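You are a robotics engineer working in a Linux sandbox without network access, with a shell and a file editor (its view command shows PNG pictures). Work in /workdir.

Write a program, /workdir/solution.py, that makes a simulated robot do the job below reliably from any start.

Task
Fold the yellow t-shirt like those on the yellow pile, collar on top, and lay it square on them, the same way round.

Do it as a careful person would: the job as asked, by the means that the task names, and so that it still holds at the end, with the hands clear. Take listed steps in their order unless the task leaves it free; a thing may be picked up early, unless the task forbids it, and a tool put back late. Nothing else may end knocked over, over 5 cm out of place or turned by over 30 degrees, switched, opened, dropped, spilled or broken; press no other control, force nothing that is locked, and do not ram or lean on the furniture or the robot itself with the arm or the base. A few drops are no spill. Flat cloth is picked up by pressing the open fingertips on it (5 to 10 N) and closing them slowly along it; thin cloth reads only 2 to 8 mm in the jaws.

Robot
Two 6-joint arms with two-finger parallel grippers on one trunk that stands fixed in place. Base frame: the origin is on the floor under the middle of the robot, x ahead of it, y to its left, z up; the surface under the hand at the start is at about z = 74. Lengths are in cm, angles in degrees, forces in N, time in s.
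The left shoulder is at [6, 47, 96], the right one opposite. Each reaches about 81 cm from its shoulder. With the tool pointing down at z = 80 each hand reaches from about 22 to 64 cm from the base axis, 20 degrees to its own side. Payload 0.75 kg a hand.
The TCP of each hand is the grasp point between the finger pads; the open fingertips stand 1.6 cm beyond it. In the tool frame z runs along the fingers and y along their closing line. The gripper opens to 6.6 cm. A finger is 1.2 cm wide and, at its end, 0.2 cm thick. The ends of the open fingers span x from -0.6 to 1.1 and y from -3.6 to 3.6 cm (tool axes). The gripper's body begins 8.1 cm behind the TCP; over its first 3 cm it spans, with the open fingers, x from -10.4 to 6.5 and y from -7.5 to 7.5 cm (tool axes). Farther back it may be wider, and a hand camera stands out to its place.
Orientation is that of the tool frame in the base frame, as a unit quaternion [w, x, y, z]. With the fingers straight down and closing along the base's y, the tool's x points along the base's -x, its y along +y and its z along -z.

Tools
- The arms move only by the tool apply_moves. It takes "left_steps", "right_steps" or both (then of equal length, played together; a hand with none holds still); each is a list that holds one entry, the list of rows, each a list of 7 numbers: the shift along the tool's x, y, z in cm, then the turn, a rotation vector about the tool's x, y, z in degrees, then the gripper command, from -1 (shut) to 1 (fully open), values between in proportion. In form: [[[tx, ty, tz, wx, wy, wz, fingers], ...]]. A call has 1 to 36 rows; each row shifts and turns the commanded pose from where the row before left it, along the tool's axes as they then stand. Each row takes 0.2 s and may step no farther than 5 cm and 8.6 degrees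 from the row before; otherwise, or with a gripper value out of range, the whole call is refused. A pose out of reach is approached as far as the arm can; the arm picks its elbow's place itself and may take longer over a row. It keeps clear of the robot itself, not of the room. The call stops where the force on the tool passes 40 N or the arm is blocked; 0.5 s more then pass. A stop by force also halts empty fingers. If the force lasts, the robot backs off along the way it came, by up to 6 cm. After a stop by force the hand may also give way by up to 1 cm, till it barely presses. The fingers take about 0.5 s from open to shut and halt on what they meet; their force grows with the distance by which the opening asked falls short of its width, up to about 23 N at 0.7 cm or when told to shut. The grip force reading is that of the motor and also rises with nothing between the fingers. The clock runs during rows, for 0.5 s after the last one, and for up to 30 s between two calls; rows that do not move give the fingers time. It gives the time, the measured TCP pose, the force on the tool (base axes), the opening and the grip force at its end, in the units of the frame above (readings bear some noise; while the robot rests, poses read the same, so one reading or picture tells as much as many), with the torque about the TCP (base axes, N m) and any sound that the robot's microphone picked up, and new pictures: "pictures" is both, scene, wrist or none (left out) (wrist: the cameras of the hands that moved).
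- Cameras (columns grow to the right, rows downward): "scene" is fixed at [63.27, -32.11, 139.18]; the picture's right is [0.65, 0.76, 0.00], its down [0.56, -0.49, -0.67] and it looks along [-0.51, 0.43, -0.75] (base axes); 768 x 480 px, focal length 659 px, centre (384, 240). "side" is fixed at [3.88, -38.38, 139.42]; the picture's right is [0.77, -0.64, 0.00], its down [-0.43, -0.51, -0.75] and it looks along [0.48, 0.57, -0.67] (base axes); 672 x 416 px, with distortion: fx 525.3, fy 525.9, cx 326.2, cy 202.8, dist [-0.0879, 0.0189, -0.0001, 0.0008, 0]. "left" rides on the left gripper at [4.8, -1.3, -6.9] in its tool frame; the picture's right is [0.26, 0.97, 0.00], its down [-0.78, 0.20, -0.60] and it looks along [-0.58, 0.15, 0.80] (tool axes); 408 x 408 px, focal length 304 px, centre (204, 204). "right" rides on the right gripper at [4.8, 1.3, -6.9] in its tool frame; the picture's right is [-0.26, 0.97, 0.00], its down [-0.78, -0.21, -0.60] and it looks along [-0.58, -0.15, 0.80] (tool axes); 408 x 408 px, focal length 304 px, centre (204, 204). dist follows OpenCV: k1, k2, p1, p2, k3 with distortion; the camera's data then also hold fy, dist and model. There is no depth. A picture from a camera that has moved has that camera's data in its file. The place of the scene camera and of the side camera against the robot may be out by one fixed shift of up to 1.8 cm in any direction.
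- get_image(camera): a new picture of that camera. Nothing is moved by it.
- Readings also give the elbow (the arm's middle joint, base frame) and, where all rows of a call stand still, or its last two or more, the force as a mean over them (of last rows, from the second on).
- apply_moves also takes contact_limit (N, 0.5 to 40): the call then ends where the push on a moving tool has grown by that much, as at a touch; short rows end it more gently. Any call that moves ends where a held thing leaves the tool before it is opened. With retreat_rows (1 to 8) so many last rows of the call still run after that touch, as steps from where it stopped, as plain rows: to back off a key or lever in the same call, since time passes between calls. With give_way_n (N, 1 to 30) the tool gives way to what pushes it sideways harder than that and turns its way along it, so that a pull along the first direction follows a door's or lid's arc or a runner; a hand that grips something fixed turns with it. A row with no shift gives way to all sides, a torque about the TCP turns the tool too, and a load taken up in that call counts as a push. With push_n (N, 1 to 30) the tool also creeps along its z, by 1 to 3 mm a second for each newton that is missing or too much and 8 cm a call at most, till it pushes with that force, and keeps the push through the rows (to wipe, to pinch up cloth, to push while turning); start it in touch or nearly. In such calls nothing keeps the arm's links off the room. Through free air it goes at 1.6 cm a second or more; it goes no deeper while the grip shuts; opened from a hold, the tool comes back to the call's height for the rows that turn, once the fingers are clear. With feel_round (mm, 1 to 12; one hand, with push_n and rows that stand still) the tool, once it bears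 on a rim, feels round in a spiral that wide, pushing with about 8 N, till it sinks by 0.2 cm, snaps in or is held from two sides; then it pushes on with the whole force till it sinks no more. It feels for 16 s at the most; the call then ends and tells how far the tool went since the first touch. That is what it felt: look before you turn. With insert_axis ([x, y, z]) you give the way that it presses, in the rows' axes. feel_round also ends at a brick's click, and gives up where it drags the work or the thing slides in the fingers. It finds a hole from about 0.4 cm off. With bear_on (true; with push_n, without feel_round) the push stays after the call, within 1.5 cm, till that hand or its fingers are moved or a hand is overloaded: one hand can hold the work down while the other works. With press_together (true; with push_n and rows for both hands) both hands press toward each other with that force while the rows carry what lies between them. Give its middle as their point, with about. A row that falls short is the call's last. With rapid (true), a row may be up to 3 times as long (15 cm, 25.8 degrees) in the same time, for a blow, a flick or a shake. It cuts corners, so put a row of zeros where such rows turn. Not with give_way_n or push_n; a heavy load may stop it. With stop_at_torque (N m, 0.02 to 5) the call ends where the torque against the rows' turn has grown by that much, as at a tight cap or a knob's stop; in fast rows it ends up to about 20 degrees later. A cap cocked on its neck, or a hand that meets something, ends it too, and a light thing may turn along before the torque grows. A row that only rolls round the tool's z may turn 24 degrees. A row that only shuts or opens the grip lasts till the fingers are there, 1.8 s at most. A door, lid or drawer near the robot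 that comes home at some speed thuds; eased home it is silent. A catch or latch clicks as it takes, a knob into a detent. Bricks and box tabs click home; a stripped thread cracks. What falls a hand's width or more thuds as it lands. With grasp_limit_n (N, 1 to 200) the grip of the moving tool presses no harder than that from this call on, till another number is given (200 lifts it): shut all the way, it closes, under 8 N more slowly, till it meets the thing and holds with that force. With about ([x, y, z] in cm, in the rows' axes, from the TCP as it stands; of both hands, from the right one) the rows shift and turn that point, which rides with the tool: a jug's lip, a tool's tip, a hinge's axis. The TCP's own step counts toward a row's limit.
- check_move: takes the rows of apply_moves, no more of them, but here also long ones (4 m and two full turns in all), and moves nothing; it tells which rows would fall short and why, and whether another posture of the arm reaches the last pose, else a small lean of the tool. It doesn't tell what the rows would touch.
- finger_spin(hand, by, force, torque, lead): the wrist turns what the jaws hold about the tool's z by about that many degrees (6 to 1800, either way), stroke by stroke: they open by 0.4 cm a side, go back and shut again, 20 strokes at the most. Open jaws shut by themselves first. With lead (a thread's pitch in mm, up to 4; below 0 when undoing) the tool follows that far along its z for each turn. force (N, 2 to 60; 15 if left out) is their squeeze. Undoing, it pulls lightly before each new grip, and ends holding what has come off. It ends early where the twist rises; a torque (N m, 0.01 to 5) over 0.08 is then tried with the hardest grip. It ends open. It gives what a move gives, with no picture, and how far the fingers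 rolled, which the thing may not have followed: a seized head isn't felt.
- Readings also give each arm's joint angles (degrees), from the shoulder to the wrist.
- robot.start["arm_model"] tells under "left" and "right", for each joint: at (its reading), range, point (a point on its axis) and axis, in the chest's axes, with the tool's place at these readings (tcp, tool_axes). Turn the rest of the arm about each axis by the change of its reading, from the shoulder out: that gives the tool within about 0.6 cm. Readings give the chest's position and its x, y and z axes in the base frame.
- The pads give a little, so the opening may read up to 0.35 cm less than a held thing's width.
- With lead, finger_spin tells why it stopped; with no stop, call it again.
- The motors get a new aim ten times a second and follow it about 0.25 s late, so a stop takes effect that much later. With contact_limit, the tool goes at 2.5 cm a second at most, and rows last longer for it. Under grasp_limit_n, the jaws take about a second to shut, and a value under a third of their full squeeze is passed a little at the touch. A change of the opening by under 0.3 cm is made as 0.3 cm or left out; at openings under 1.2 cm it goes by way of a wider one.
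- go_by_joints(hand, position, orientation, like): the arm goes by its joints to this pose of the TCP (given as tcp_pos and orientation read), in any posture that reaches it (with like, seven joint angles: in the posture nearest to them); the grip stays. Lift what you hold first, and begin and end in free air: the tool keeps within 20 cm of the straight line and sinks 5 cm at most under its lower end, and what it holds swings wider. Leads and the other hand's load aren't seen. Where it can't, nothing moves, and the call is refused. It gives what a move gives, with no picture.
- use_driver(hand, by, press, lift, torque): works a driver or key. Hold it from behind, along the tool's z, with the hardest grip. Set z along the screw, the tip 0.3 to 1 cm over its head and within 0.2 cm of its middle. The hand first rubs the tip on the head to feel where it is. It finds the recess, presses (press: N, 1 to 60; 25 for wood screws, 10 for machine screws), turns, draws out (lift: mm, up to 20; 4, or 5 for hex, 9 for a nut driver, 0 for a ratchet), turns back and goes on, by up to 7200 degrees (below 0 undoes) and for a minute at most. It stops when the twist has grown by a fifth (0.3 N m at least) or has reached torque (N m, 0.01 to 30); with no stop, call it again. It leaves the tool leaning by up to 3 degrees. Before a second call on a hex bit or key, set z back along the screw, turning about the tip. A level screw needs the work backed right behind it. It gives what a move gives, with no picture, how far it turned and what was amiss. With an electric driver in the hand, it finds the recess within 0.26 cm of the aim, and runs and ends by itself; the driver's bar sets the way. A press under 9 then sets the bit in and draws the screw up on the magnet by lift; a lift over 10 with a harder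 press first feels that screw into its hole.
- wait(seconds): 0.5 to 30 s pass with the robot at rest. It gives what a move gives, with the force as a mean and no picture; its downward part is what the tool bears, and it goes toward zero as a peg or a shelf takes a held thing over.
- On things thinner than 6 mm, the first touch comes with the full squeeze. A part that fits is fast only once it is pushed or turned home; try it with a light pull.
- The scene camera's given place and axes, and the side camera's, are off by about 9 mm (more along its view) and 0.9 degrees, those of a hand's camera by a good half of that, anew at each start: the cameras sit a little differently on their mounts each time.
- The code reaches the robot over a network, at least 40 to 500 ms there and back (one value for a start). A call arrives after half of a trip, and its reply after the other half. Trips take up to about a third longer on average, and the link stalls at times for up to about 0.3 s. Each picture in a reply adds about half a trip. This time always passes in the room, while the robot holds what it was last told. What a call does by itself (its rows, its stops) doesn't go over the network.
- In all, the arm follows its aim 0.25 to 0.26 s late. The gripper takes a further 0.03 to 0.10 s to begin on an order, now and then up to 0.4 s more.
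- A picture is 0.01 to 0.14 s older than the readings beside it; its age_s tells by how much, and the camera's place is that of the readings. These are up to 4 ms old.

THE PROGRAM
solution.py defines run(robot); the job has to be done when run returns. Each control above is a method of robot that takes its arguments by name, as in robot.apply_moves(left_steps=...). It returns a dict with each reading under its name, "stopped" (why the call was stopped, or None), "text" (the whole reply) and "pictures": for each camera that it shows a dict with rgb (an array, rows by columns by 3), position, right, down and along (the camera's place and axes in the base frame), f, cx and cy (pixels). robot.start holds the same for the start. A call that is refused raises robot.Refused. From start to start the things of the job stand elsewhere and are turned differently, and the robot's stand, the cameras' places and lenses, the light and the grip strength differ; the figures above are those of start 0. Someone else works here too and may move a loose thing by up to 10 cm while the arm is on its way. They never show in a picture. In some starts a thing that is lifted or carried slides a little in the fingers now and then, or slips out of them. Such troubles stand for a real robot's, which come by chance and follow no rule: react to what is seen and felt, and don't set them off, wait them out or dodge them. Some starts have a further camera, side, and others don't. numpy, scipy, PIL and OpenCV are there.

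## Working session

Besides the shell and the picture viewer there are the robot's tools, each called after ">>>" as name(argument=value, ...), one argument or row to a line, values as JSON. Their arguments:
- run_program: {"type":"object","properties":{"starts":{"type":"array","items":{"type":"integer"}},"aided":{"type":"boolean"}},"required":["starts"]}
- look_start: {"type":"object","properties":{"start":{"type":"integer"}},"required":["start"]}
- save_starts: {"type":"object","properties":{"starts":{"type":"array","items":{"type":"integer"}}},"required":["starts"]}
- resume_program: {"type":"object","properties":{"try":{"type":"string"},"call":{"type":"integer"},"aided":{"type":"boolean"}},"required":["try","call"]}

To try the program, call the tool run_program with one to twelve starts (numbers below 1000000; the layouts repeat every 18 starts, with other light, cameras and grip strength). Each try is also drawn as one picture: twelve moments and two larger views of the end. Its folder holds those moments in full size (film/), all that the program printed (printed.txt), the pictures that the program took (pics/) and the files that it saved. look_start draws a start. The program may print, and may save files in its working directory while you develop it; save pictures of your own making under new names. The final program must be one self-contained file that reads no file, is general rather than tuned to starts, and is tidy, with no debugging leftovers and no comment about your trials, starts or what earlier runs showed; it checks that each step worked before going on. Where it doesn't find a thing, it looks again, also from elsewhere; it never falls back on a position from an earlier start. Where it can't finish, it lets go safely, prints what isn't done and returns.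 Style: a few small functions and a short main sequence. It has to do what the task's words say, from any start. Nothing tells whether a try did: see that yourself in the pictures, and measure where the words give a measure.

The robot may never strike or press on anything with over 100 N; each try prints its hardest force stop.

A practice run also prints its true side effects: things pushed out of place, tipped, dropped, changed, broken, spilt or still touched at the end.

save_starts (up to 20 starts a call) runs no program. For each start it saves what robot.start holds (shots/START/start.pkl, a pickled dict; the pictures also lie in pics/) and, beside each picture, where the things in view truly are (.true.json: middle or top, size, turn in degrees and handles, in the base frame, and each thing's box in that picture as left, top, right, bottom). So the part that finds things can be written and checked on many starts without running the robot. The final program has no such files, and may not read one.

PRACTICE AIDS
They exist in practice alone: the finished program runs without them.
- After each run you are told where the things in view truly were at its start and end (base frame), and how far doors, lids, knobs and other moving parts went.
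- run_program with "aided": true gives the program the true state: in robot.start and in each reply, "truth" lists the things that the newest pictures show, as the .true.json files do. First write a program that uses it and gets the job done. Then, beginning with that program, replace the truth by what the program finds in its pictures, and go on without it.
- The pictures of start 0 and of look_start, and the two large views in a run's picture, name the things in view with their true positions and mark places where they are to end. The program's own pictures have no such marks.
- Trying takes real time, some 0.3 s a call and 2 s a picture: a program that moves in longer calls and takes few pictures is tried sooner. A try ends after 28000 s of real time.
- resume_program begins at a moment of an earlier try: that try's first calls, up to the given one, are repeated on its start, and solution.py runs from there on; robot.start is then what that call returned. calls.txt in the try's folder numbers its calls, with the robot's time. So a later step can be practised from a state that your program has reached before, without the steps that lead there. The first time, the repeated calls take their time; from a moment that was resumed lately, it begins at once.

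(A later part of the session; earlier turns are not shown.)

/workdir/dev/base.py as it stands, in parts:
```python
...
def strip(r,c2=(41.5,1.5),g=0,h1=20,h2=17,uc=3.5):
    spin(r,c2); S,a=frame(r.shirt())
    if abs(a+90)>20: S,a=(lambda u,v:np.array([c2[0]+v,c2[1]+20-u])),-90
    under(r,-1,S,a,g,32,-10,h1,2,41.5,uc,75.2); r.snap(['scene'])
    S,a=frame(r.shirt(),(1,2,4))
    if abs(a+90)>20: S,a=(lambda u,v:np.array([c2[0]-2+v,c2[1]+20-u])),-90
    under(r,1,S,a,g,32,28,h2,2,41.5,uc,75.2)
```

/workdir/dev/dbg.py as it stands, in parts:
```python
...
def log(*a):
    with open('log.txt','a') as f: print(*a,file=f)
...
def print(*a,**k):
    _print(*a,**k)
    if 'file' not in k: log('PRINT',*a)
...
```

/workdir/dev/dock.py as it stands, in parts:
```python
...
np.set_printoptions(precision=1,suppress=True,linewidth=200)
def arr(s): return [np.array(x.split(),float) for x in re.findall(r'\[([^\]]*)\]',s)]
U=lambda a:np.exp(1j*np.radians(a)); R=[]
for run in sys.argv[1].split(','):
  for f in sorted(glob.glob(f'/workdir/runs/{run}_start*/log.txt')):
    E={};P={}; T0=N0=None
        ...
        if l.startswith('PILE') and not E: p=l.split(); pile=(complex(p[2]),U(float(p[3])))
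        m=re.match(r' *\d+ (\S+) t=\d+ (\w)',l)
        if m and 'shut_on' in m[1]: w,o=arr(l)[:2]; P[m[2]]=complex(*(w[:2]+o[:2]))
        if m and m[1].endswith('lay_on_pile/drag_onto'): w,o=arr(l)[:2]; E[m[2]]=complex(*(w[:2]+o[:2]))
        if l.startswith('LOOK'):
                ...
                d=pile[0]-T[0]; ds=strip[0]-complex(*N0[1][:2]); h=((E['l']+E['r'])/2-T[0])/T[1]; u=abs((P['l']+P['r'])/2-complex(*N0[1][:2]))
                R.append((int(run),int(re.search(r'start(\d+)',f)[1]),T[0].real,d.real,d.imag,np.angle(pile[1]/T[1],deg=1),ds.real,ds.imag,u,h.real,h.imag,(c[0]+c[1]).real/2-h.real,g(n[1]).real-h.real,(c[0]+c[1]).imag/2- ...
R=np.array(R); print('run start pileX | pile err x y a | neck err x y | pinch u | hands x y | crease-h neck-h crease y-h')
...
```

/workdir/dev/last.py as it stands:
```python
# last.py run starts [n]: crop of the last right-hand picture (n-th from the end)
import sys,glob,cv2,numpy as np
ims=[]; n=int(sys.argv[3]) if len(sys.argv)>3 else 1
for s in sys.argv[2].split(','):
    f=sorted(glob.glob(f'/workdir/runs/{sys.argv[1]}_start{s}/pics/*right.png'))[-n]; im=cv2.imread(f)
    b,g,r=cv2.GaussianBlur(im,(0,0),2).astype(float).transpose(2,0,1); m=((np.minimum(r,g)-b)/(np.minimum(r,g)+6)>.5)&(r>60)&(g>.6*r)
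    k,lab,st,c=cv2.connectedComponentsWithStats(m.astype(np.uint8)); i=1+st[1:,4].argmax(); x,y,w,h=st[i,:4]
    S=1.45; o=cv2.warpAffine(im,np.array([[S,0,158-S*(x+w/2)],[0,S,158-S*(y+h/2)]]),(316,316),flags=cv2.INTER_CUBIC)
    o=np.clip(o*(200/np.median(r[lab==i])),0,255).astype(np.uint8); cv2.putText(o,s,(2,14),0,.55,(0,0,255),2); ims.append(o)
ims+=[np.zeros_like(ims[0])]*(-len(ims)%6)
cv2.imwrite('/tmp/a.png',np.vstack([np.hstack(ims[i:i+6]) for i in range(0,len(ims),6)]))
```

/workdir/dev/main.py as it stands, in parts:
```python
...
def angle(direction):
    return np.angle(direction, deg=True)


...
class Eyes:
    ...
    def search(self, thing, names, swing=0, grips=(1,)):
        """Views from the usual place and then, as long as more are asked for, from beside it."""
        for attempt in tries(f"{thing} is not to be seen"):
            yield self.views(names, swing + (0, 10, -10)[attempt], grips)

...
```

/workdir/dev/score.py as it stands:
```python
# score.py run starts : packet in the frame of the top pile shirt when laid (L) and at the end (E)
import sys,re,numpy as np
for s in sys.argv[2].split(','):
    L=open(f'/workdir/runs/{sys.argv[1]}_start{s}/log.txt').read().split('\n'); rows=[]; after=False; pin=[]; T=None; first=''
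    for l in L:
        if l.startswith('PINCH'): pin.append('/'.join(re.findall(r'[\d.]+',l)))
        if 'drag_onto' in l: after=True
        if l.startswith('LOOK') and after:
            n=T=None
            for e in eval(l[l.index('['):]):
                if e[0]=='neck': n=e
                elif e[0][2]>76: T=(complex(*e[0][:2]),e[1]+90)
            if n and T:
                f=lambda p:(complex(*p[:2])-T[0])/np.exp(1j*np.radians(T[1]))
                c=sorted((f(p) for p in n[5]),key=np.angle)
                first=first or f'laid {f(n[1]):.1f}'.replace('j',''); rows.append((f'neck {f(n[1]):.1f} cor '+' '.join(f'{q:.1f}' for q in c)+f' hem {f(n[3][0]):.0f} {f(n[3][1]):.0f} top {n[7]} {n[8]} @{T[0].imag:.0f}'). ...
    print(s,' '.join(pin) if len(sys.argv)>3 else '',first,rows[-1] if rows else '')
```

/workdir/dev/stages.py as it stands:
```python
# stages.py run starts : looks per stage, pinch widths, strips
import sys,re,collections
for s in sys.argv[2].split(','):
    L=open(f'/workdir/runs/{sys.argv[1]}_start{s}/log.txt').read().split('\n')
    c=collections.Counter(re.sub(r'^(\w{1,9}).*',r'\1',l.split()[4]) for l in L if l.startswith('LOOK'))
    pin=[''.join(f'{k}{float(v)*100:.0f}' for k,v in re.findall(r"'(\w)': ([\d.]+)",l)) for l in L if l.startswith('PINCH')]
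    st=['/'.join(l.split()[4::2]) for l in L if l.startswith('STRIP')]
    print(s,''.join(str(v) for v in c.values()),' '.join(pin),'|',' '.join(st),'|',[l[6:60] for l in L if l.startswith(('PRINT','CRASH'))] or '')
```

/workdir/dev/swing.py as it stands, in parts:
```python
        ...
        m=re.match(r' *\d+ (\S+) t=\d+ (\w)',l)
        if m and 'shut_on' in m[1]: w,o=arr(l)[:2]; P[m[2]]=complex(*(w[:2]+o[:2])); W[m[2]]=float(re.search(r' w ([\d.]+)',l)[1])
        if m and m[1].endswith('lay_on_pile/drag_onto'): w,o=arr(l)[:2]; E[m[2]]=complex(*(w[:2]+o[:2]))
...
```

>>> run_program(
  starts=[90,91,92,93,94,96,98,101,102,103,105,106],
  aided=true,
)

```text
start 90: the program ran to its end; ended at 392 s after 141 calls; force stops 0; side effects: none; picture: runs/034_start90/film.png
truly, at the start (base frame, cm): yellow t-shirt middle [42.2, -7.2, 74.2], its own corners (two of the hem, then the upper outer ends) [[66.1, -22.8, 74.2], [64.6, 10.4, 74.2], [29.6, 17.4, 74.3], [31.9, -33.0, 74.3]], the middle of its top edge [21.9, -8.2, 74.2], 100% lying open; letter cube middle [26.1, 32.8, 75.6], turned -86.0 degrees; folded yellow t-shirt middle [37.2, -45.5, 77.1], turned -57.0 degrees; round bead middle [30.5, 35.2, 75.7], turned -74.0 degrees; folded yellow t-shirt middle [37.5, -46.6, 75.0], turned -59.0 degrees; beadable pen middle [40.8, 40.0, 83.0], turned -90.0 degrees; letter cube middle [26.1, 37.6, 75.6], turned -90.0 degrees; end ball middle [30.5, 40.0, 75.7], turned -90.0 degrees; pin board middle [28.3, 40.0, 74.7], turned -90.0 degrees; letter cube middle [26.1, 42.4, 75.6], turned -94.0 degrees; round bead middle [30.5, 44.8, 75.7], turned -82.0 degrees
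truly, at the end (base frame, cm): yellow t-shirt middle [35.7, -46.8, 79.5], its own corners (two of the hem, then the upper outer ends) [[42.0, -42.0, 78.9], [42.8, -48.7, 79.2], [39.0, -40.0, 79.7], [39.7, -44.8, 79.9]], the middle of its top edge [47.3, -42.0, 78.3], 29% lying open; folded yellow t-shirt middle [36.8, -46.0, 77.1], turned -66.0 degrees; letter cube middle [26.1, 32.8, 75.6], turned -86.0 degrees; beadable pen middle [40.8, 40.0, 83.0], turned -90.0 degrees; round bead middle [30.5, 35.2, 75.7], turned -74.0 degrees; folded yellow t-shirt middle [36.7, -46.2, 75.0], turned -66.0 degrees; letter cube middle [26.1, 37.6, 75.6], turned -90.0 degrees; end ball middle [30.5, 40.0, 75.7], turned -90.0 degrees; letter cube middle [26.1, 42.4, 75.6], turned -94.0 degrees; pin board middle [28.3, 40.0, 74.7], turned -90.0 degrees

start 91: the program ran to its end; ended at 363 s after 148 calls; force stops 0; side effects: none; picture: runs/034_start91/film.png
truly, at the start (base frame, cm): yellow t-shirt middle [41.7, 2.0, 74.2], its own corners (two of the hem, then the upper outer ends) [[65.7, -13.5, 74.2], [63.9, 19.8, 74.2], [28.9, 26.6, 74.3], [31.5, -23.8, 74.3]], the middle of its top edge [21.4, 0.9, 74.2], 100% lying open; beadable pen middle [40.8, 45.0, 83.0], turned -90.0 degrees; letter cube middle [26.1, 37.8, 75.6], turned -86.0 degrees; round bead middle [30.5, 40.2, 75.7], turned -74.0 degrees; letter cube middle [26.1, 42.6, 75.6], turned -90.0 degrees; end ball middle [30.5, 45.0, 75.7], turned -90.0 degrees; pin board middle [28.3, 45.0, 74.7], turned -90.0 degrees; letter cube middle [26.1, 47.4, 75.6], turned -94.0 degrees; round bead middle [30.5, 49.8, 75.7], turned -82.0 degrees; letter cube middle [26.1, 52.2, 75.6],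 turned -98.0 degrees
truly, at the end (base frame, cm): yellow t-shirt middle [40.5, -40.2, 79.5], its own corners (two of the hem, then the upper outer ends) [[46.2, -40.8, 79.2], [44.6, -44.8, 79.0], [45.7, -40.9, 79.6], [43.2, -48.1, 79.6]], the middle of its top edge [51.6, -44.5, 78.3], 29% lying open; folded yellow t-shirt middle [42.3, -41.8, 77.1], turned -116.0 degrees; letter cube middle [26.1, 37.8, 75.6], turned -86.0 degrees; round bead middle [30.5, 40.2, 75.7], turned -74.0 degrees; beadable pen middle [40.8, 45.0, 83.0], turned -90.0 degrees; folded yellow t-shirt middle [43.1, -40.7, 75.0], turned -117.0 degrees

start 92: the program ran to its end; ended at 352 s after 130 calls; force stops 0; side effects: none; picture: runs/034_start92/film.png
truly, at the start (base frame, cm): yellow t-shirt middle [41.7, 2.0, 74.2], its own corners (two of the hem, then the upper outer ends) [[65.7, -13.5, 74.2], [63.9, 19.8, 74.2], [28.9, 26.6, 74.3], [31.5, -23.8, 74.3]], the middle of its top edge [21.4, 0.9, 74.2], 100% lying open; letter cube middle [26.1, 37.8, 75.6], turned -86.0 degrees; round bead middle [30.5, 40.2, 75.7], turned -74.0 degrees; beadable pen middle [40.8, 45.0, 83.0], turned -90.0 degrees; folded yellow t-shirt middle [34.1, -44.0, 77.1], turned -75.0 degrees; letter cube middle [26.1, 42.6, 75.6], turned -90.0 degrees; end ball middle [30.5, 45.0, 75.7], turned -90.0 degrees; folded yellow t-shirt middle [34.3, -44.3, 75.0], turned -77.0 degrees; pin board middle [28.3, 45.0, 74.7], turned -90.0 degrees; letter cube middle [26.1, 47.4, 75.6], turned -94.0 degrees
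truly, at the end (base frame, cm): yellow t-shirt middle [33.5, -43.1, 79.5], its own corners (two of the hem, then the upper outer ends) [[41.1, -37.6, 79.3], [36.4, -45.4, 79.1], [35.9, -36.0, 80.0], [40.8, -46.6, 80.1]], the middle of its top edge [44.3, -40.2, 78.3], 27% lying open; folded yellow t-shirt middle [35.0, -43.7, 77.1], turned -78.0 degrees; folded yellow t-shirt middle [35.2, -42.3, 75.0], turned -77.0 degrees; letter cube middle [26.1, 37.8, 75.6], turned -86.0 degrees; round bead middle [30.5, 40.2, 75.7], turned -74.0 degrees; beadable pen middle [40.8, 45.0, 83.0], turned -90.0 degrees; letter cube middle [26.1, 42.6, 75.6], turned -90.0 degrees

start 93: the program ran to its end; ended at 394 s after 156 calls; force stops 0; side effects: none; picture: runs/034_start93/film.png
truly, at the start (base frame, cm): yellow t-shirt middle [41.7, -3.0, 74.2], its own corners (two of the hem, then the upper outer ends) [[65.7, -18.5, 74.2], [63.9, 14.8, 74.2], [28.9, 21.6, 74.3], [31.5, -28.8, 74.3]], the middle of its top edge [21.4, -4.1, 74.2], 100% lying open; letter cube middle [26.1, 32.8, 75.6], turned -86.0 degrees; round bead middle [30.5, 35.2, 75.7], turned -74.0 degrees; folded yellow t-shirt middle [44.6, -45.1, 77.1], turned -113.0 degrees; beadable pen middle [40.8, 40.0, 83.0], turned -90.0 degrees; folded yellow t-shirt middle [44.0, -45.3, 75.0], turned -115.0 degrees; pin board middle [28.3, 40.0, 74.7], turned -90.0 degrees
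truly, at the end (base frame, cm): yellow t-shirt middle [40.3, -44.3, 79.3], its own corners (two of the hem, then the upper outer ends) [[47.9, -47.6, 78.7], [44.8, -49.9, 79.1], [46.9, -40.0, 79.2], [43.6, -52.1, 79.3]], the middle of its top edge [52.5, -47.1, 78.3], 28% lying open; letter cube middle [26.1, 32.8, 75.6], turned -86.0 degrees; beadable pen middle [40.8, 40.0, 83.0], turned -90.0 degrees; round bead middle [30.5, 35.2, 75.7], turned -74.0 degrees; letter cube middle [26.1, 37.6, 75.6], turned -90.0 degrees; folded yellow t-shirt middle [44.8, -44.2, 77.1], turned -108.0 degrees; end ball middle [30.5, 40.0, 75.7], turned -90.0 degrees; letter cube middle [26.1, 42.4, 75.6], turned -94.0 degrees; pin board middle [28.3, 40.0, 74.7], turned -90.0 degrees

start 94: the program ran to its end; ended at 473 s after 194 calls; force stops 0; side effects: none; picture: runs/034_start94/film.png
truly, at the start (base frame, cm): yellow t-shirt middle [46.7, -8.0, 74.2], its own corners (two of the hem, then the upper outer ends) [[70.7, -23.5, 74.2], [68.9, 9.8, 74.2], [33.9, 16.6, 74.3], [36.5, -33.8, 74.3]], the middle of its top edge [26.4, -9.1, 74.2], 100% lying open; letter cube middle [31.1, 27.8, 75.6], turned -86.0 degrees; round bead middle [35.5, 30.2, 75.7], turned -74.0 degrees; letter cube middle [31.1, 32.6, 75.6], turned -90.0 degrees; beadable pen middle [45.8, 35.0, 83.0], turned -90.0 degrees; end ball middle [35.5, 35.0, 75.7], turned -90.0 degrees; pin board middle [33.3, 35.0, 74.7], turned -90.0 degrees; letter cube middle [31.1, 37.4, 75.6], turned -94.0 degrees; round bead middle [35.5, 39.8, 75.7], turned -82.0 degrees; letter cube middle [31.1, 42.2, 75.6], turned -98.0 degrees
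truly, at the end (base frame, cm): yellow t-shirt middle [54.2, -52.1, 79.5], its own corners (two of the hem, then the upper outer ends) [[57.4, -49.2, 79.1], [57.4, -57.3, 79.2], [61.1, -49.8, 80.2], [56.0, -56.9, 80.5]], the middle of its top edge [65.2, -56.9, 78.3], 28% lying open; letter cube middle [31.1, 27.8, 75.6], turned -86.0 degrees; round bead middle [35.5, 30.2, 75.7], turned -74.0 degrees; letter cube middle [31.1, 32.6, 75.6], turned -90.0 degrees; beadable pen middle [45.8, 35.0, 83.0], turned -90.0 degrees; end ball middle [35.5, 35.0, 75.7], turned -90.0 degrees; letter cube middle [31.1, 37.4, 75.6], turned -94.0 degrees; pin board middle [33.3, 35.0, 74.7], turned -90.0 degrees; round bead middle [35.5, 39.8, 75.7], turned -82.0 degrees

start 96: the program ran to its end; ended at 339 s after 137 calls; force stops 0; side effects: none; picture: runs/034_start96/film.png
truly, at the start (base frame, cm): yellow t-shirt middle [41.7, 2.0, 74.2], its own corners (two of the hem, then the upper outer ends) [[65.7, -13.4, 74.2], [63.9, 19.8, 74.2], [28.9, 26.6, 74.3], [31.5, -23.8, 74.3]], the middle of its top edge [21.4, 0.9, 74.2], 100% lying open; folded yellow t-shirt middle [50.5, -37.5, 77.1], turned -76.0 degrees; round bead middle [30.5, 40.2, 75.7], turned -74.0 degrees; folded yellow t-shirt middle [50.7, -37.7, 75.0], turned -79.0 degrees; letter cube middle [26.1, 42.6, 75.6], turned -90.0 degrees; end ball middle [30.5, 45.0, 75.7], turned -90.0 degrees; pin board middle [28.3, 45.0, 74.7], turned -90.0 degrees; letter cube middle [26.1, 47.4, 75.6], turned -94.0 degrees
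truly, at the end (base frame, cm): yellow t-shirt middle [48.9, -37.7, 79.6], its own corners (two of the hem, then the upper outer ends) [[40.9, -35.8, 79.2], [55.7, -39.3, 79.4], [51.9, -32.9, 80.2], [50.7, -37.5, 80.5]], the middle of its top edge [58.8, -33.9, 78.3], 27% lying open; letter cube middle [26.1, 37.8, 75.6], turned -86.0 degrees; round bead middle [30.5, 40.2, 75.7], turned -74.0 degrees; letter cube middle [26.1, 42.6, 75.6], turned -90.0 degrees

start 98: the program ran to its end; ended at 388 s after 149 calls; force stops 0; side effects: none; picture: runs/034_start98/film.png
truly, at the start (base frame, cm): yellow t-shirt middle [41.7, 2.0, 74.2], its own corners (two of the hem, then the upper outer ends) [[65.7, -13.4, 74.2], [63.9, 19.8, 74.2], [28.9, 26.6, 74.3], [31.5, -23.8, 74.3]], the middle of its top edge [21.4, 0.9, 74.2], 100% lying open; letter cube middle [26.1, 37.8, 75.6], turned -86.0 degrees; round bead middle [30.5, 40.2, 75.7], turned -74.0 degrees; folded yellow t-shirt middle [39.8, -42.4, 77.1], turned -120.0 degrees; beadable pen middle [40.8, 45.0, 83.0], turned -90.0 degrees; letter cube middle [26.1, 42.6, 75.6], turned -90.0 degrees; folded yellow t-shirt middle [39.1, -42.6, 75.0], turned -122.0 degrees; end ball middle [30.5, 45.0, 75.7], turned -90.0 degrees; pin board middle [28.3, 45.0, 74.7], turned -90.0 degrees; letter cube middle [26.1, 47.4, 75.6], turned -94.0 degrees; round bead middle [30.5, 49.8, 75.7], turned -82.0 degrees
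truly, at the end (base frame, cm): yellow t-shirt middle [37.8, -41.5, 79.3], its own corners (two of the hem, then the upper outer ends) [[46.0, -41.9, 79.0], [38.9, -46.9, 79.1], [43.6, -40.3, 79.4], [39.9, -47.9, 80.1]], the middle of its top edge [49.5, -45.9, 78.3], 30% lying open; folded yellow t-shirt middle [38.6, -42.6, 77.1], turned -118.0 degrees; letter cube middle [26.1, 37.8, 75.6], turned -86.0 degrees; folded yellow t-shirt middle [38.8, -41.1, 75.0], turned -116.0 degrees; round bead middle [30.5, 40.2, 75.7], turned -74.0 degrees; beadable pen middle [40.8, 45.0, 83.0], turned -90.0 degrees

start 101: the program ran to its end; ended at 420 s after 170 calls; force stops 0; side effects: none; picture: runs/034_start101/film.png
truly, at the start (base frame, cm): yellow t-shirt middle [46.7, -8.0, 74.2], its own corners (two of the hem, then the upper outer ends) [[70.7, -23.5, 74.2], [68.9, 9.8, 74.2], [33.9, 16.6, 74.3], [36.5, -33.8, 74.3]], the middle of its top edge [26.4, -9.1, 74.2], 100% lying open; letter cube middle [31.1, 27.8, 75.6], turned -86.0 degrees; round bead middle [35.5, 30.2, 75.7], turned -74.0 degrees; letter cube middle [31.1, 32.6, 75.6], turned -90.0 degrees; beadable pen middle [45.8, 35.0, 83.0], turned -90.0 degrees; end ball middle [35.5, 35.0, 75.7], turned -90.0 degrees; pin board middle [33.3, 35.0, 74.7], turned -90.0 degrees; folded yellow t-shirt middle [58.3, -47.7, 77.1], turned -89.0 degrees; letter cube middle [31.1, 37.4, 75.6], turned -94.0 degrees; folded yellow t-shirt middle [58.2, -48.6, 75.0], turned -91.0 degrees; round bead middle [35.5, 39.8, 75.7], turned -82.0 degrees; letter cube middle [31.1, 42.2, 75.6], turned -98.0 degrees
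truly, at the end (base frame, cm): yellow t-shirt middle [56.5, -47.6, 79.3], its own corners (two of the hem, then the upper outer ends) [[64.7, -40.7, 79.1], [61.1, -51.6, 79.2], [60.4, -43.8, 79.8], [63.8, -49.1, 80.1]], the middle of its top edge [67.1, -46.7, 78.9], 27% lying open; letter cube middle [31.1, 27.8, 75.6], turned -86.0 degrees; letter cube middle [31.1, 32.6, 75.6], turned -90.0 degrees; round bead middle [35.5, 30.2, 75.7], turned -74.0 degrees; beadable pen middle [45.8, 35.0, 83.0], turned -90.0 degrees; end ball middle [35.5, 35.0, 75.7], turned -90.0 degrees; letter cube middle [31.1, 37.4, 75.6], turned -94.0 degrees; pin board middle [33.3, 35.0, 74.7], turned -90.0 degrees; round bead middle [35.5, 39.8, 75.7], turned -82.0 degrees

start 102: the program ran to its end; ended at 398 s after 160 calls; force stops 1, the hardest at 40 N; side effects: none; picture: runs/034_start102/film.png
truly, at the start (base frame, cm): yellow t-shirt middle [41.7, 2.0, 74.2], its own corners (two of the hem, then the upper outer ends) [[65.7, -13.5, 74.2], [63.9, 19.8, 74.2], [28.9, 26.6, 74.3], [31.5, -23.8, 74.3]], the middle of its top edge [21.4, 0.9, 74.2], 100% lying open; letter cube middle [26.1, 37.8, 75.6], turned -86.0 degrees; round bead middle [30.5, 40.2, 75.7], turned -74.0 degrees; beadable pen middle [40.8, 45.0, 83.0], turned -90.0 degrees; letter cube middle [26.1, 42.6, 75.6], turned -90.0 degrees; end ball middle [30.5, 45.0, 75.7], turned -90.0 degrees; pin board middle [28.3, 45.0, 74.7], turned -90.0 degrees; folded yellow t-shirt middle [41.6, -41.2, 77.1], turned -82.0 degrees; letter cube middle [26.1, 47.4, 75.6], turned -94.0 degrees; round bead middle [30.5, 49.8, 75.7], turned -82.0 degrees; folded yellow t-shirt middle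 [41.8, -41.4, 75.0], turned -84.0 degrees; letter cube middle [26.1, 52.2, 75.6], turned -98.0 degrees; leaflet middle [74.2, 41.5, 87.3], turned -90.0 degrees
truly, at the end (base frame, cm): yellow t-shirt middle [38.1, -41.3, 79.7], its own corners (two of the hem, then the upper outer ends) [[33.9, -38.6, 80.6], [35.8, -40.9, 80.9], [43.8, -37.1, 79.3], [43.9, -37.5, 79.4]], the middle of its top edge [52.2, -39.4, 78.3], 27% lying open; folded yellow t-shirt middle [42.0, -41.0, 77.1], turned -79.0 degrees; letter cube middle [26.1, 37.8, 75.6], turned -86.0 degrees; folded yellow t-shirt middle [41.8, -40.3, 75.0], turned -79.0 degrees; round bead middle [30.5, 40.2, 75.7], turned -74.0 degrees; beadable pen middle [40.8, 45.0, 83.0], turned -90.0 degrees
A move was cut short: stopped in row 4 (right hand): the force on the tool passed its limit at 40 N (the readings are from after the stop); the commanded pose is now the measured one

start 103: the program ran to its end; ended at 329 s after 126 calls; force stops 0; side effects: none; picture: runs/034_start103/film.png
truly, at the start (base frame, cm): yellow t-shirt middle [41.7, 2.0, 74.2], its own corners (two of the hem, then the upper outer ends) [[65.7, -13.4, 74.2], [63.9, 19.8, 74.2], [28.9, 26.6, 74.3], [31.5, -23.8, 74.3]], the middle of its top edge [21.4, 0.9, 74.2], 100% lying open; round bead middle [30.5, 40.2, 75.7], turned -74.0 degrees; beadable pen middle [40.8, 45.0, 83.0], turned -90.0 degrees; letter cube middle [26.1, 42.6, 75.6], turned -90.0 degrees; end ball middle [30.5, 45.0, 75.7], turned -90.0 degrees; pin board middle [28.3, 45.0, 74.7], turned -90.0 degrees; letter cube middle [26.1, 47.4, 75.6], turned -94.0 degrees; round bead middle [30.5, 49.8, 75.7], turned -82.0 degrees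; folded yellow t-shirt middle [35.8, -37.7, 77.1], turned -58.0 degrees; folded yellow t-shirt middle [36.1, -38.8, 75.0], turned -61.0 degrees; letter cube middle [26.1, 52.2, 75.6], turned -98.0 degrees
truly, at the end (base frame, cm): yellow t-shirt middle [34.3, -37.9, 79.5], its own corners (two of the hem, then the upper outer ends) [[37.6, -32.9, 79.1], [41.9, -36.6, 79.1], [37.0, -31.9, 80.3], [36.2, -38.4, 80.3]], the middle of its top edge [45.1, -34.0, 78.3], 28% lying open; folded yellow t-shirt middle [36.4, -37.3, 77.1], turned -64.0 degrees; folded yellow t-shirt middle [36.4, -37.2, 75.0], turned -66.0 degrees; round bead middle [30.5, 40.2, 75.7], turned -74.0 degrees; beadable pen middle [40.8, 45.0, 83.0], turned -90.0 degrees; letter cube middle [26.1, 42.6, 75.6], turned -90.0 degrees

start 105: the program ran to its end; ended at 164 s after 62 calls; force stops 1, the hardest at 40 N; side effects: none; picture: runs/034_start105/film.png
truly, at the start (base frame, cm): yellow t-shirt middle [41.7, 2.0, 74.2], its own corners (two of the hem, then the upper outer ends) [[65.7, -13.5, 74.2], [63.9, 19.8, 74.2], [28.9, 26.6, 74.3], [31.5, -23.8, 74.3]], the middle of its top edge [21.4, 0.9, 74.2], 100% lying open; letter cube middle [26.1, 37.8, 75.6], turned -86.0 degrees; folded yellow t-shirt middle [51.7, -41.7, 77.1], turned -113.0 degrees; folded yellow t-shirt middle [51.1, -41.9, 75.0], turned -115.0 degrees; round bead middle [30.5, 40.2, 75.7], turned -74.0 degrees; letter cube middle [26.1, 42.6, 75.6], turned -90.0 degrees
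truly, at the end (base frame, cm): yellow t-shirt middle [54.3, 1.9, 74.9], its own corners (two of the hem, then the upper outer ends) [[30.8, 4.4, 74.2], [34.0, 4.1, 74.5], [65.7, 4.2, 74.5], [64.1, -0.7, 75.1]], the middle of its top edge [72.9, 1.0, 74.2], 45% lying open; letter cube middle [26.1, 37.8, 75.6], turned -86.0 degrees; round bead middle [30.5, 40.2, 75.7], turned -74.0 degrees; beadable pen middle [40.8, 45.0, 83.0], turned -90.0 degrees; letter cube middle [26.1, 42.6, 75.6], turned -90.0 degrees
A move was cut short: stopped in row 4 (right hand): the force on the tool passed its limit at 40 N (the readings are from after the stop); the commanded pose is now the measured one
Not done: the folded shirt does not slide out

start 106: the program ran to its end; ended at 356 s after 141 calls; force stops 0; side effects: none; picture: runs/034_start106/film.png
truly, at the start (base frame, cm): yellow t-shirt middle [41.7, -3.0, 74.2], its own corners (two of the hem, then the upper outer ends) [[65.7, -18.5, 74.2], [63.9, 14.8, 74.2], [28.9, 21.6, 74.3], [31.5, -28.8, 74.3]], the middle of its top edge [21.4, -4.1, 74.2], 100% lying open; beadable pen middle [40.8, 40.0, 83.0], turned -90.0 degrees; round bead middle [30.5, 35.2, 75.7], turned -74.0 degrees; letter cube middle [26.1, 32.8, 75.6], turned -86.0 degrees; letter cube middle [26.1, 37.6, 75.6], turned -90.0 degrees; end ball middle [30.5, 40.0, 75.7], turned -90.0 degrees; pin board middle [28.3, 40.0, 74.7], turned -90.0 degrees; round bead middle [30.5, 44.8, 75.7], turned -82.0 degrees; leaflet middle [74.2, 36.5, 87.3], turned -90.0 degrees; folded yellow t-shirt middle [39.0, -47.8, 77.1], turned -103.0 degrees
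truly, at the end (base frame, cm): yellow t-shirt middle [38.7, -47.0, 79.5], its own corners (two of the hem, then the upper outer ends) [[47.4, -45.5, 78.9], [43.7, -50.3, 79.7], [44.5, -44.9, 79.3], [43.5, -47.5, 80.2]], the middle of its top edge [49.7, -49.4, 78.1], 28% lying open; folded yellow t-shirt middle [38.0, -48.3, 77.1], turned -107.0 degrees; letter cube middle [26.1, 32.8, 75.6], turned -86.0 degrees; beadable pen middle [40.8, 40.0, 83.0], turned -90.0 degrees; folded yellow t-shirt middle [39.4, -47.1, 75.0], turned -108.0 degrees; pin board middle [28.3, 40.0, 74.7], turned -90.0 degrees
```

```bash
cd /workdir; S=90,91,92,93,94,96,98,101,102,103,106; python3 dev/score.py 034 $S; python3 dev/stages.py 034 $S,105; python3 dev/last.py 034 $S; for s in 102 105; do echo == $s; grep -E "shove|STRIP" runs/034_start$s/log.txt | grep -v "rise" | cut -c1-150 | sed 's/make_room.//; s/shove.//; s/slide.//' | grep -v "78\.\|hover" | head -24; done
```

```text
90  laid 11.3+0.2 neck 11.2-0.6 cor -12.4-7.3 10.5-9.5 10.7+8.0 -10.8+8.3 hem 6+2 4-5 top 81.9 0.29 @-46
91  laid 9.3+2.2 neck 9.5+1.7 cor -11.3-8.1 9.0-8.1 8.8+9.6 -12.6+8.8 hem 3+3 3-2 top 81.5 0.29 @-42
92  laid 9.4+2.6 neck 9.8+1.5 cor -10.7-8.0 9.3-7.5 8.5+10.3 -11.7+7.8 hem 7+5 1-2 top 82.0 0.27 @-44
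93  laid 8.5+0.3 neck 8.2-0.4 cor -14.0-9.0 7.7-9.2 7.1+8.1 -13.5+6.3 hem 4-2 2-5 top 81.7 0.28 @-44
94  laid 9.7-0.9 neck 9.6-1.8 cor -13.2-7.3 7.5-11.5 9.8+7.1 -12.0+8.5 hem -0+3 2-5 top 81.7 0.28 @-50
96  laid 8.8+1.9 neck 9.1+1.7 cor -9.7-8.1 9.1-8.2 6.8+10.3 -11.5+8.8 hem -8+6 4-2 top 82.5 0.27 @-14
98  laid 11.0+3.2 neck 11.2+2.2 cor -11.2-8.7 11.9-6.6 9.5+10.2 -11.5+8.4 hem 6+4 2-4 top 81.7 0.3 @-43
101  laid 9.4+2.4 neck 9.4+1.6 cor -9.9-8.0 8.3-8.1 6.6+11.8 -12.1+9.0 hem 8+8 3-3 top 81.8 0.27 @-50
102  laid 10.4-0.1 neck 10.3-0.4 cor -12.7-8.0 9.9-8.0 8.9+9.1 -13.6+7.8 hem -7+4 -6+1 top 82.5 0.27 @-41
103  laid 9.3-0.4 neck 9.3-0.8 cor -12.6-7.6 8.1-9.8 8.8+9.2 -10.9+8.9 hem 3+3 5-2 top 81.8 0.28 @-37
106  laid 11.3+2.9 neck 11.5+2.4 cor -9.2-7.1 11.5-6.9 9.4+11.8 -9.8+9.2 hem 8+5 6-0 top 82.1 0.28 @-48
90 2121111223 l58r26 l32r35 l72r72 l113r78 l67r49 | 42.0/15.4 41.5/15.1 40.3/15.3 32.0/15.5 29.8/15.5 | 
91 2121111323 l32r32 l32r32 l64r64 l72r64 | 42.0/15.8 41.3/15.5 40.5/15.5 30.5/16.0 30.0/16.0 | 
92 2121111222 l59r61 l37r58 l76r77 l113r72 l66r71 | 43.2/15.8 42.5/15.3 41.7/15.5 32.8/15.3 31.8/15.5 | 
93 2121111323 l33r33 l30r33 l0r69 l40 l63r69 | 42.5/14.3 41.8/14.1 40.5/14.0 33.0/14.5 30.1/14.8 | 
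94 2121111624 l32r32 l28r32 l68r68 l68r68 | 42.0/15.8 42.0/15.6 40.5/15.9 31.5/16.0 30.3/16.0 | 
96 2121111322 l28r35 l29r35 l70r71 l67r62 | 42.3/16.8 42.9/16.3 41.7/17.3 31.5/16.3 29.8/16.3 | 
98 2121111323 l34r32 l32r31 l77r67 l65r43 | 42.0/16.8 42.0/16.3 40.1/16.8 32.1/16.5 29.1/16.5 | 
101 2121111423 l33r28 l20r53 l45 l72r65 l75r62 | 43.0/16.8 42.3/16.9 41.1/17.3 32.3/17.0 31.0/17.0 | 
102 2121321222 l32r37 l31r38 l74r43 l71r44 l71r86 | 42.5/14.8 41.3/14.8 40.8/14.5 40.5/15.0 39.8/15.4 37.5/14.6 27.4/14.8 27.0/14.7 | ['A move was cut short: stopped in row 4 (right hand): t']
103 2121111222 l35r35 l35r35 l59r74 l47r74 | 42.0/15.3 39.3/15.5 40.7/15.9 32.1/15.8 32.0/15.7 | 
106 2121111223 l31r70 l66r66 l82r70 l70r74 | 41.7/16.0 40.9/15.5 39.2/15.8 31.1/16.0 29.3/16.0 | 
105 21213 l61r38 l52r67 | 42.5/15.0 40.0/15.0 41.3/14.8 42.1/15.4 42.2/15.2 | ['A move was cut short: stopped in row 4 (right hand): t', 'Not done: the folded shirt does not slide out']
== 102
STRIP 44.6+21.7j 90.0 L 42.5 w 14.8
STRIP 68.3+0.8j 0.4 L 41.3 w 14.8
 38 t=108 l [ 48.7   7.1  74.3 -67.    0.4  30.6   1. ] off [ 0.4 -0.4  1.   1.1 -0.4  1. ] F [-4.8  5.4 17.9] w 6.6 
 38 t=108 r [48.8 -5.7 74.3 67.7  2.4 29.   1. ] off [ 0.1  0.1  0.8 -0.7  0.9  0.2] F [-13.6 -12.6  22.2] w 6.46 
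 39 t=109 l [ 61.    7.4  75.2 -66.8   0.5  46.5   1. ] off [-11.   -0.8   0.3   0.6  -0.5 -15.1] F [ 5.6 -3.6  2.7] w 6.55 ERR 
 39 t=109 r [61.  -7.4 74.9 67.8  2.4 46.   1. ] off [-11.3   2.    0.2  -0.4   1.  -16.7] F [4.1 2.6 3.5] w 6.59 ERR stopped in
STRIP 69.0+0.5j -0.1 L 40.8 w 14.5
 47 t=125 l [ 49.5   6.9  74.3 -67.4   0.3  30.6   1. ] off [ 0.  -0.   1.1 -0.5  0.   0.6] F [-3.9  2.9  8.2] w 6.6 
 47 t=125 r [49.5 -5.9 74.3 67.3  2.4 29.   1. ] off [ 0.  -0.   0.9 -0.1  0.1  0.2] F [-3.4 -2.6  4.9] w 6.6 
 48 t=127 l [ 61.    7.4  75.3 -66.8   0.4  46.5   1. ] off [-0.1 -0.3  0.7 -1.3  0.5  0.3] F [0.2 1.2 0.7] w 6.6 
 48 t=127 r [61.  -7.4 75.  67.8  2.4 46.   1. ] off [ 0.   0.1  0.8 -0.1 -0.6  0.3] F [0.9 0.9 1.7] w 6.6 
STRIP 73.9-8.4j -23.6 L 40.5 w 15.0
 55 t=142 l [ 58.6   5.3  74.3 -91.8  14.8  45.7   1. ] off [ 0.6 -0.4  2.1  0.7 -0.   1.5] F [ 1.2  0.8 10.8] w 6.56 
 55 t=142 r [53.5 -6.5 74.3 44.   3.  28.1  1. ] off [-0.  -0.1  0.9 -0.3 -0.2  0.7] F [-2.4 -1.3  4.4] w 6.58 
 56 t=145 l [ 63.2   7.1  76.3 -85.7  24.8  56.    1. ] off [-0.6 -0.9  0.7 -1.2 -0.   0.2] F [-5.8  1.7  4.8] w 6.58 
 56 t=145 r [58.8 -7.1 75.  50.5  3.1 28.7  1. ] off [-0.5 -0.3  0.3 -0.2 -0.2  0. ] F [-5.4 -3.5  1.6] w 6.58 
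STRIP 77.1-9.4j -23.6 L 39.8 w 15.4
STRIP 75.0-2.1j -11.6 L 27.4 w 14.8
STRIP 74.8-1.7j -9.5 L 27.0 w 14.7
== 105
STRIP 46.1+22.0j 89.1 L 42.5 w 15.0
STRIP 68.0+0.6j -1.5 L 40.0 w 15.0
 38 t=116 l [ 48.6   7.5  74.3 -70.4  -1.1  27.8   1. ] off [ 0.3 -0.1  0.7  1.  -0.2  0.5] F [-1.2  1.2 13. ] w 6.61 
 38 t=116 r [48.3 -5.3 74.3 67.6  2.8 27.   1. ] off [ 0.2  0.2  0.4 -0.7  0.4 -0.2] F [-3.6 -3.6 11. ] w 6.61 
 39 t=118 l [ 61.    7.4  74.8 -69.3  -1.2  44.5   1. ] off [ -9.9  -0.2   0.2  -0.   -0.6 -16.2] F [ 5.1 -2.3  3.2] w 6.57 ERR 
 39 t=118 r [61.  -7.4 74.5 70.1  2.2 45.5  1. ] off [-11.    2.6   0.2  -1.8   1.9 -19. ] F [3.4 2.1 4.7] w 6.57 ERR stopped in
STRIP 71.7-0.4j -3.6 L 41.3 w 14.8
 47 t=134 l [ 52.6   7.2  74.3 -72.7  -1.1  27.9   1. ] off [-0.1  0.   0.8 -1.   0.6  0.2] F [-0.9  0.6  2. ] w 6.61 
 47 t=134 r [51.8 -5.6 74.3 65.5  2.8 26.9  1. ] off [-0.2 -0.   0.7 -0.  -0.2  0.3] F [-1.5 -0.5  2.3] w 6.61 
 48 t=137 l [ 61.    7.4  75.  -69.3  -1.2  44.5   1. ] off [-0.  -0.   0.8 -1.1  0.9  0.1] F [-1.1  0.2  2.1] w 6.61 
 48 t=137 r [61.  -7.4 74.8 70.1  2.9 44.7  1. ] off [-0.   0.1  0.9 -0.1 -0.2  0.5] F [0.4 0.2 1.7] w 6.61 
STRIP 73.2-1.6j -6.3 L 42.1 w 15.4
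 55 t=151 l [ 54.5   6.9  74.3 -75.4  -1.1  27.9   1. ] off [-0.1  0.1  0.7 -0.9  0.2 -0. ] F [-4.9  3.4  4.2] w 6.61 
 55 t=151 r [53.1 -5.8 74.3 62.9  2.8 26.8  1. ] off [-0.1  0.2  0.7  0.1 -0.3  0.7] F [-1.1 -1.2  1.2] w 6.61 
 56 t=154 l [ 61.    7.4  74.9 -69.6  -1.2  44.5   1. ] off [-0.  -0.4  0.8 -1.2  0.5  0.2] F [ 0.5 -0.2  0.7] w 6.61 
 56 t=154 r [61.  -7.4 74.9 69.8  2.9 44.7  1. ] off [ 0.1 -0.1  0.8 -0.  -0.5  0.6] F [0.  0.4 0.7] w 6.61 
STRIP 73.5-1.8j -6.7 L 42.2 w 15.2
```

View /tmp/a.png

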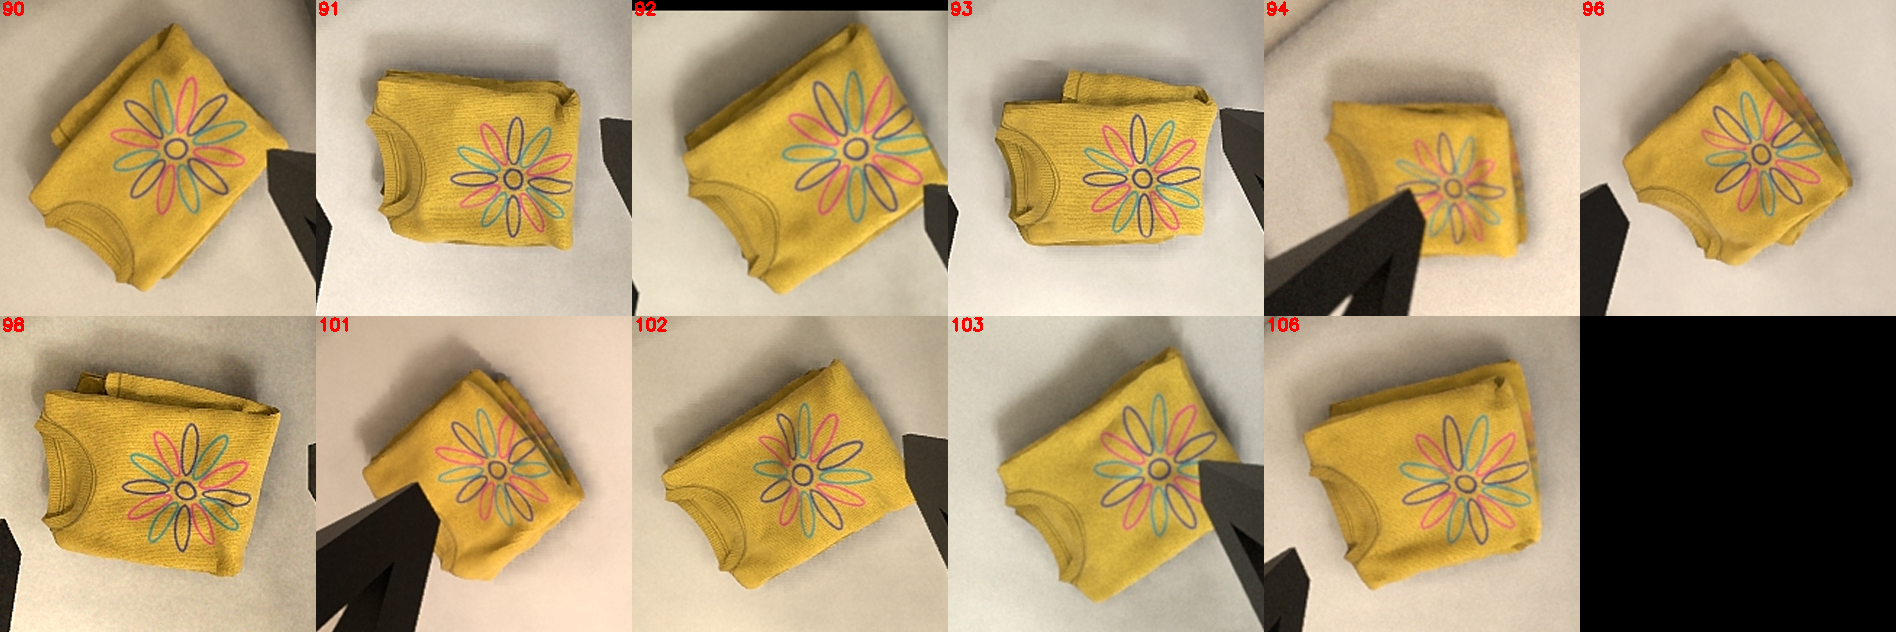

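```bash
cd /workdir && cat > dev/skew.py <<'E'
# skew.py runs: swing of the top half (A) and of the lower half (B) against the hands' line, and what might predict them
import re,glob,sys,numpy as np,pickle
np.set_printoptions(precision=1,suppress=True,linewidth=220)
def arr(s): return [np.array(x.split(),float) for x in re.findall(r'\[([^\]]*)\]',s)]
U=lambda a:np.exp(1j*np.radians(a)); C=lambda p:complex(*p[:2]); R=[]
for run in sys.argv[1].split(','):
  for f in sorted(glob.glob(f'/workdir/runs/{run}_start*/log.txt'),key=lambda f:int(re.search(r'start(\d+)',f)[1])):
    E={};P={'l':[],'r':[]}; N0=N1=None; stage=''; M={}
    for l in open(f):
        if l.startswith('STRIP') and not E:
            p=l.split(); strip=(complex(p[1]),U(float(p[2]))); Lw=float(p[4]),float(p[6])
            if 'make_room' in stage: pre=(strip,N0)
        m=re.match(r' *\d+ (\S+) t=\d+ (\w)',l)
        if m and 'shut_on' in m[1] and not E: w,o,F=arr(l)[:3]; P[m[2]].append((w,o,F,float(re.search(r' w ([\d.]+)',l)[1])))
        if m and m[1].endswith('lay_on_pile/drag_onto'): w,o,F=arr(l)[:3]; E[m[2]]=C(w+o); M.setdefault(m[2],(w,o,F))
        if l.startswith('LOOK'):
            stage=l.split()[4]; n=[e for e in eval(l[l.index('['):]) if e[0]=='neck']
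            if not E: N0=n[0] if n else N0
            elif n: N1=n[0]; break
    if not N1: continue
    H=((E['l']+E['r'])/2,(E['l']-E['r'])/abs(E['l']-E['r'])/1j); g=lambda p:(C(p)-H[0])/H[1]; s=lambda p,S=strip:(C(p)-S[0])/S[1]
    c=sorted((g(p) for p in N1[5]),key=lambda q:q.real); c0=sorted((s(p) for p in N0[5]),key=lambda q:q.real)
    p={h:s(P[h][-1][0]+P[h][-1][1]) for h in 'lr'}; mid=(p['l']+p['r']).imag/2
    A=np.degrees((g(N1[1]).imag-(s(N0[1]).imag-mid))/20); hem=(g(N1[3][0])+g(N1[3][1]))/2; hem0=sum(s(q,pre[0]) for q in pre[1][3][:2])/2
    B=np.degrees((hem.imag-hem0.imag+mid)/max(hem.real,10)); a,b=P['l'],P['r']
    d=lambda k,i,j:a[k][i][j]-b[k][i][j]
    R.append((int(run),int(re.search(r'start(\d+)',f)[1]),A,B,hem.real,(c[0]+c[1]).imag/2,(p['l']-p['r']).real,d(-2,1,0),d(-1,1,0),a[-1][1][4]+b[-1][1][4],a[-2][1][4]+b[-2][1][4],a[-1][3]-b[-1][3],d(-1,2,0),d(-1,2,2),
        np.angle(strip[1],deg=1),np.angle(strip[1]/pre[0][1],deg=1),np.degrees(((c0[2]+c0[3])-(c0[0]+c0[1])).imag/2/Lw[0]),np.angle(H[1]/strip[1],deg=1),M['l'][2][0]-M['r'][2][0],a[-1][0][4]+b[-1][0][4],Lw[0]))
R=np.array(R); names='run start A B hemx creasey lead dx1 dx2 dtilt2 dtilt1 dw dFx dFz dir dir-pre cordir turn dFxlift tiltcmd L'.split()
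print(names)
if len(sys.argv)>2: print(R)
k=~np.isin(R[:,1],(57,61,62,84,102)); Q=R[k]
for j in (2,3): print(names[j],'mean %.1f sd %.1f'%(Q[:,j].mean(),Q[:,j].std()),' '.join('%s=%.2f'%(n,np.corrcoef(Q[:,j],Q[:,i])[0,1]) for i,n in enumerate(names) if i>1))
pickle.dump((names,R),open('/tmp/skew.pkl','wb'))
E
python3 dev/skew.py 029,033,034 1
```

```text
Traceback (most recent call last):
  File "/workdir/dev/skew.py", line 15, in <module>
    if m and m[1].endswith('lay_on_pile/drag_onto'): w,o,F=arr(l)[:3]; E[m[2]]=C(w+o); M.setdefault(m[2],(w,o,F))
                                                                                 ~^~
ValueError: operands could not be broadcast together with shapes (7,) (6,) 
```

```bash
cd /workdir && python3 dev/pick.py 034 90,91,92,93,94,96,98,101,103,106 shove,dock,laid 1900
```

```text
(no output)
```

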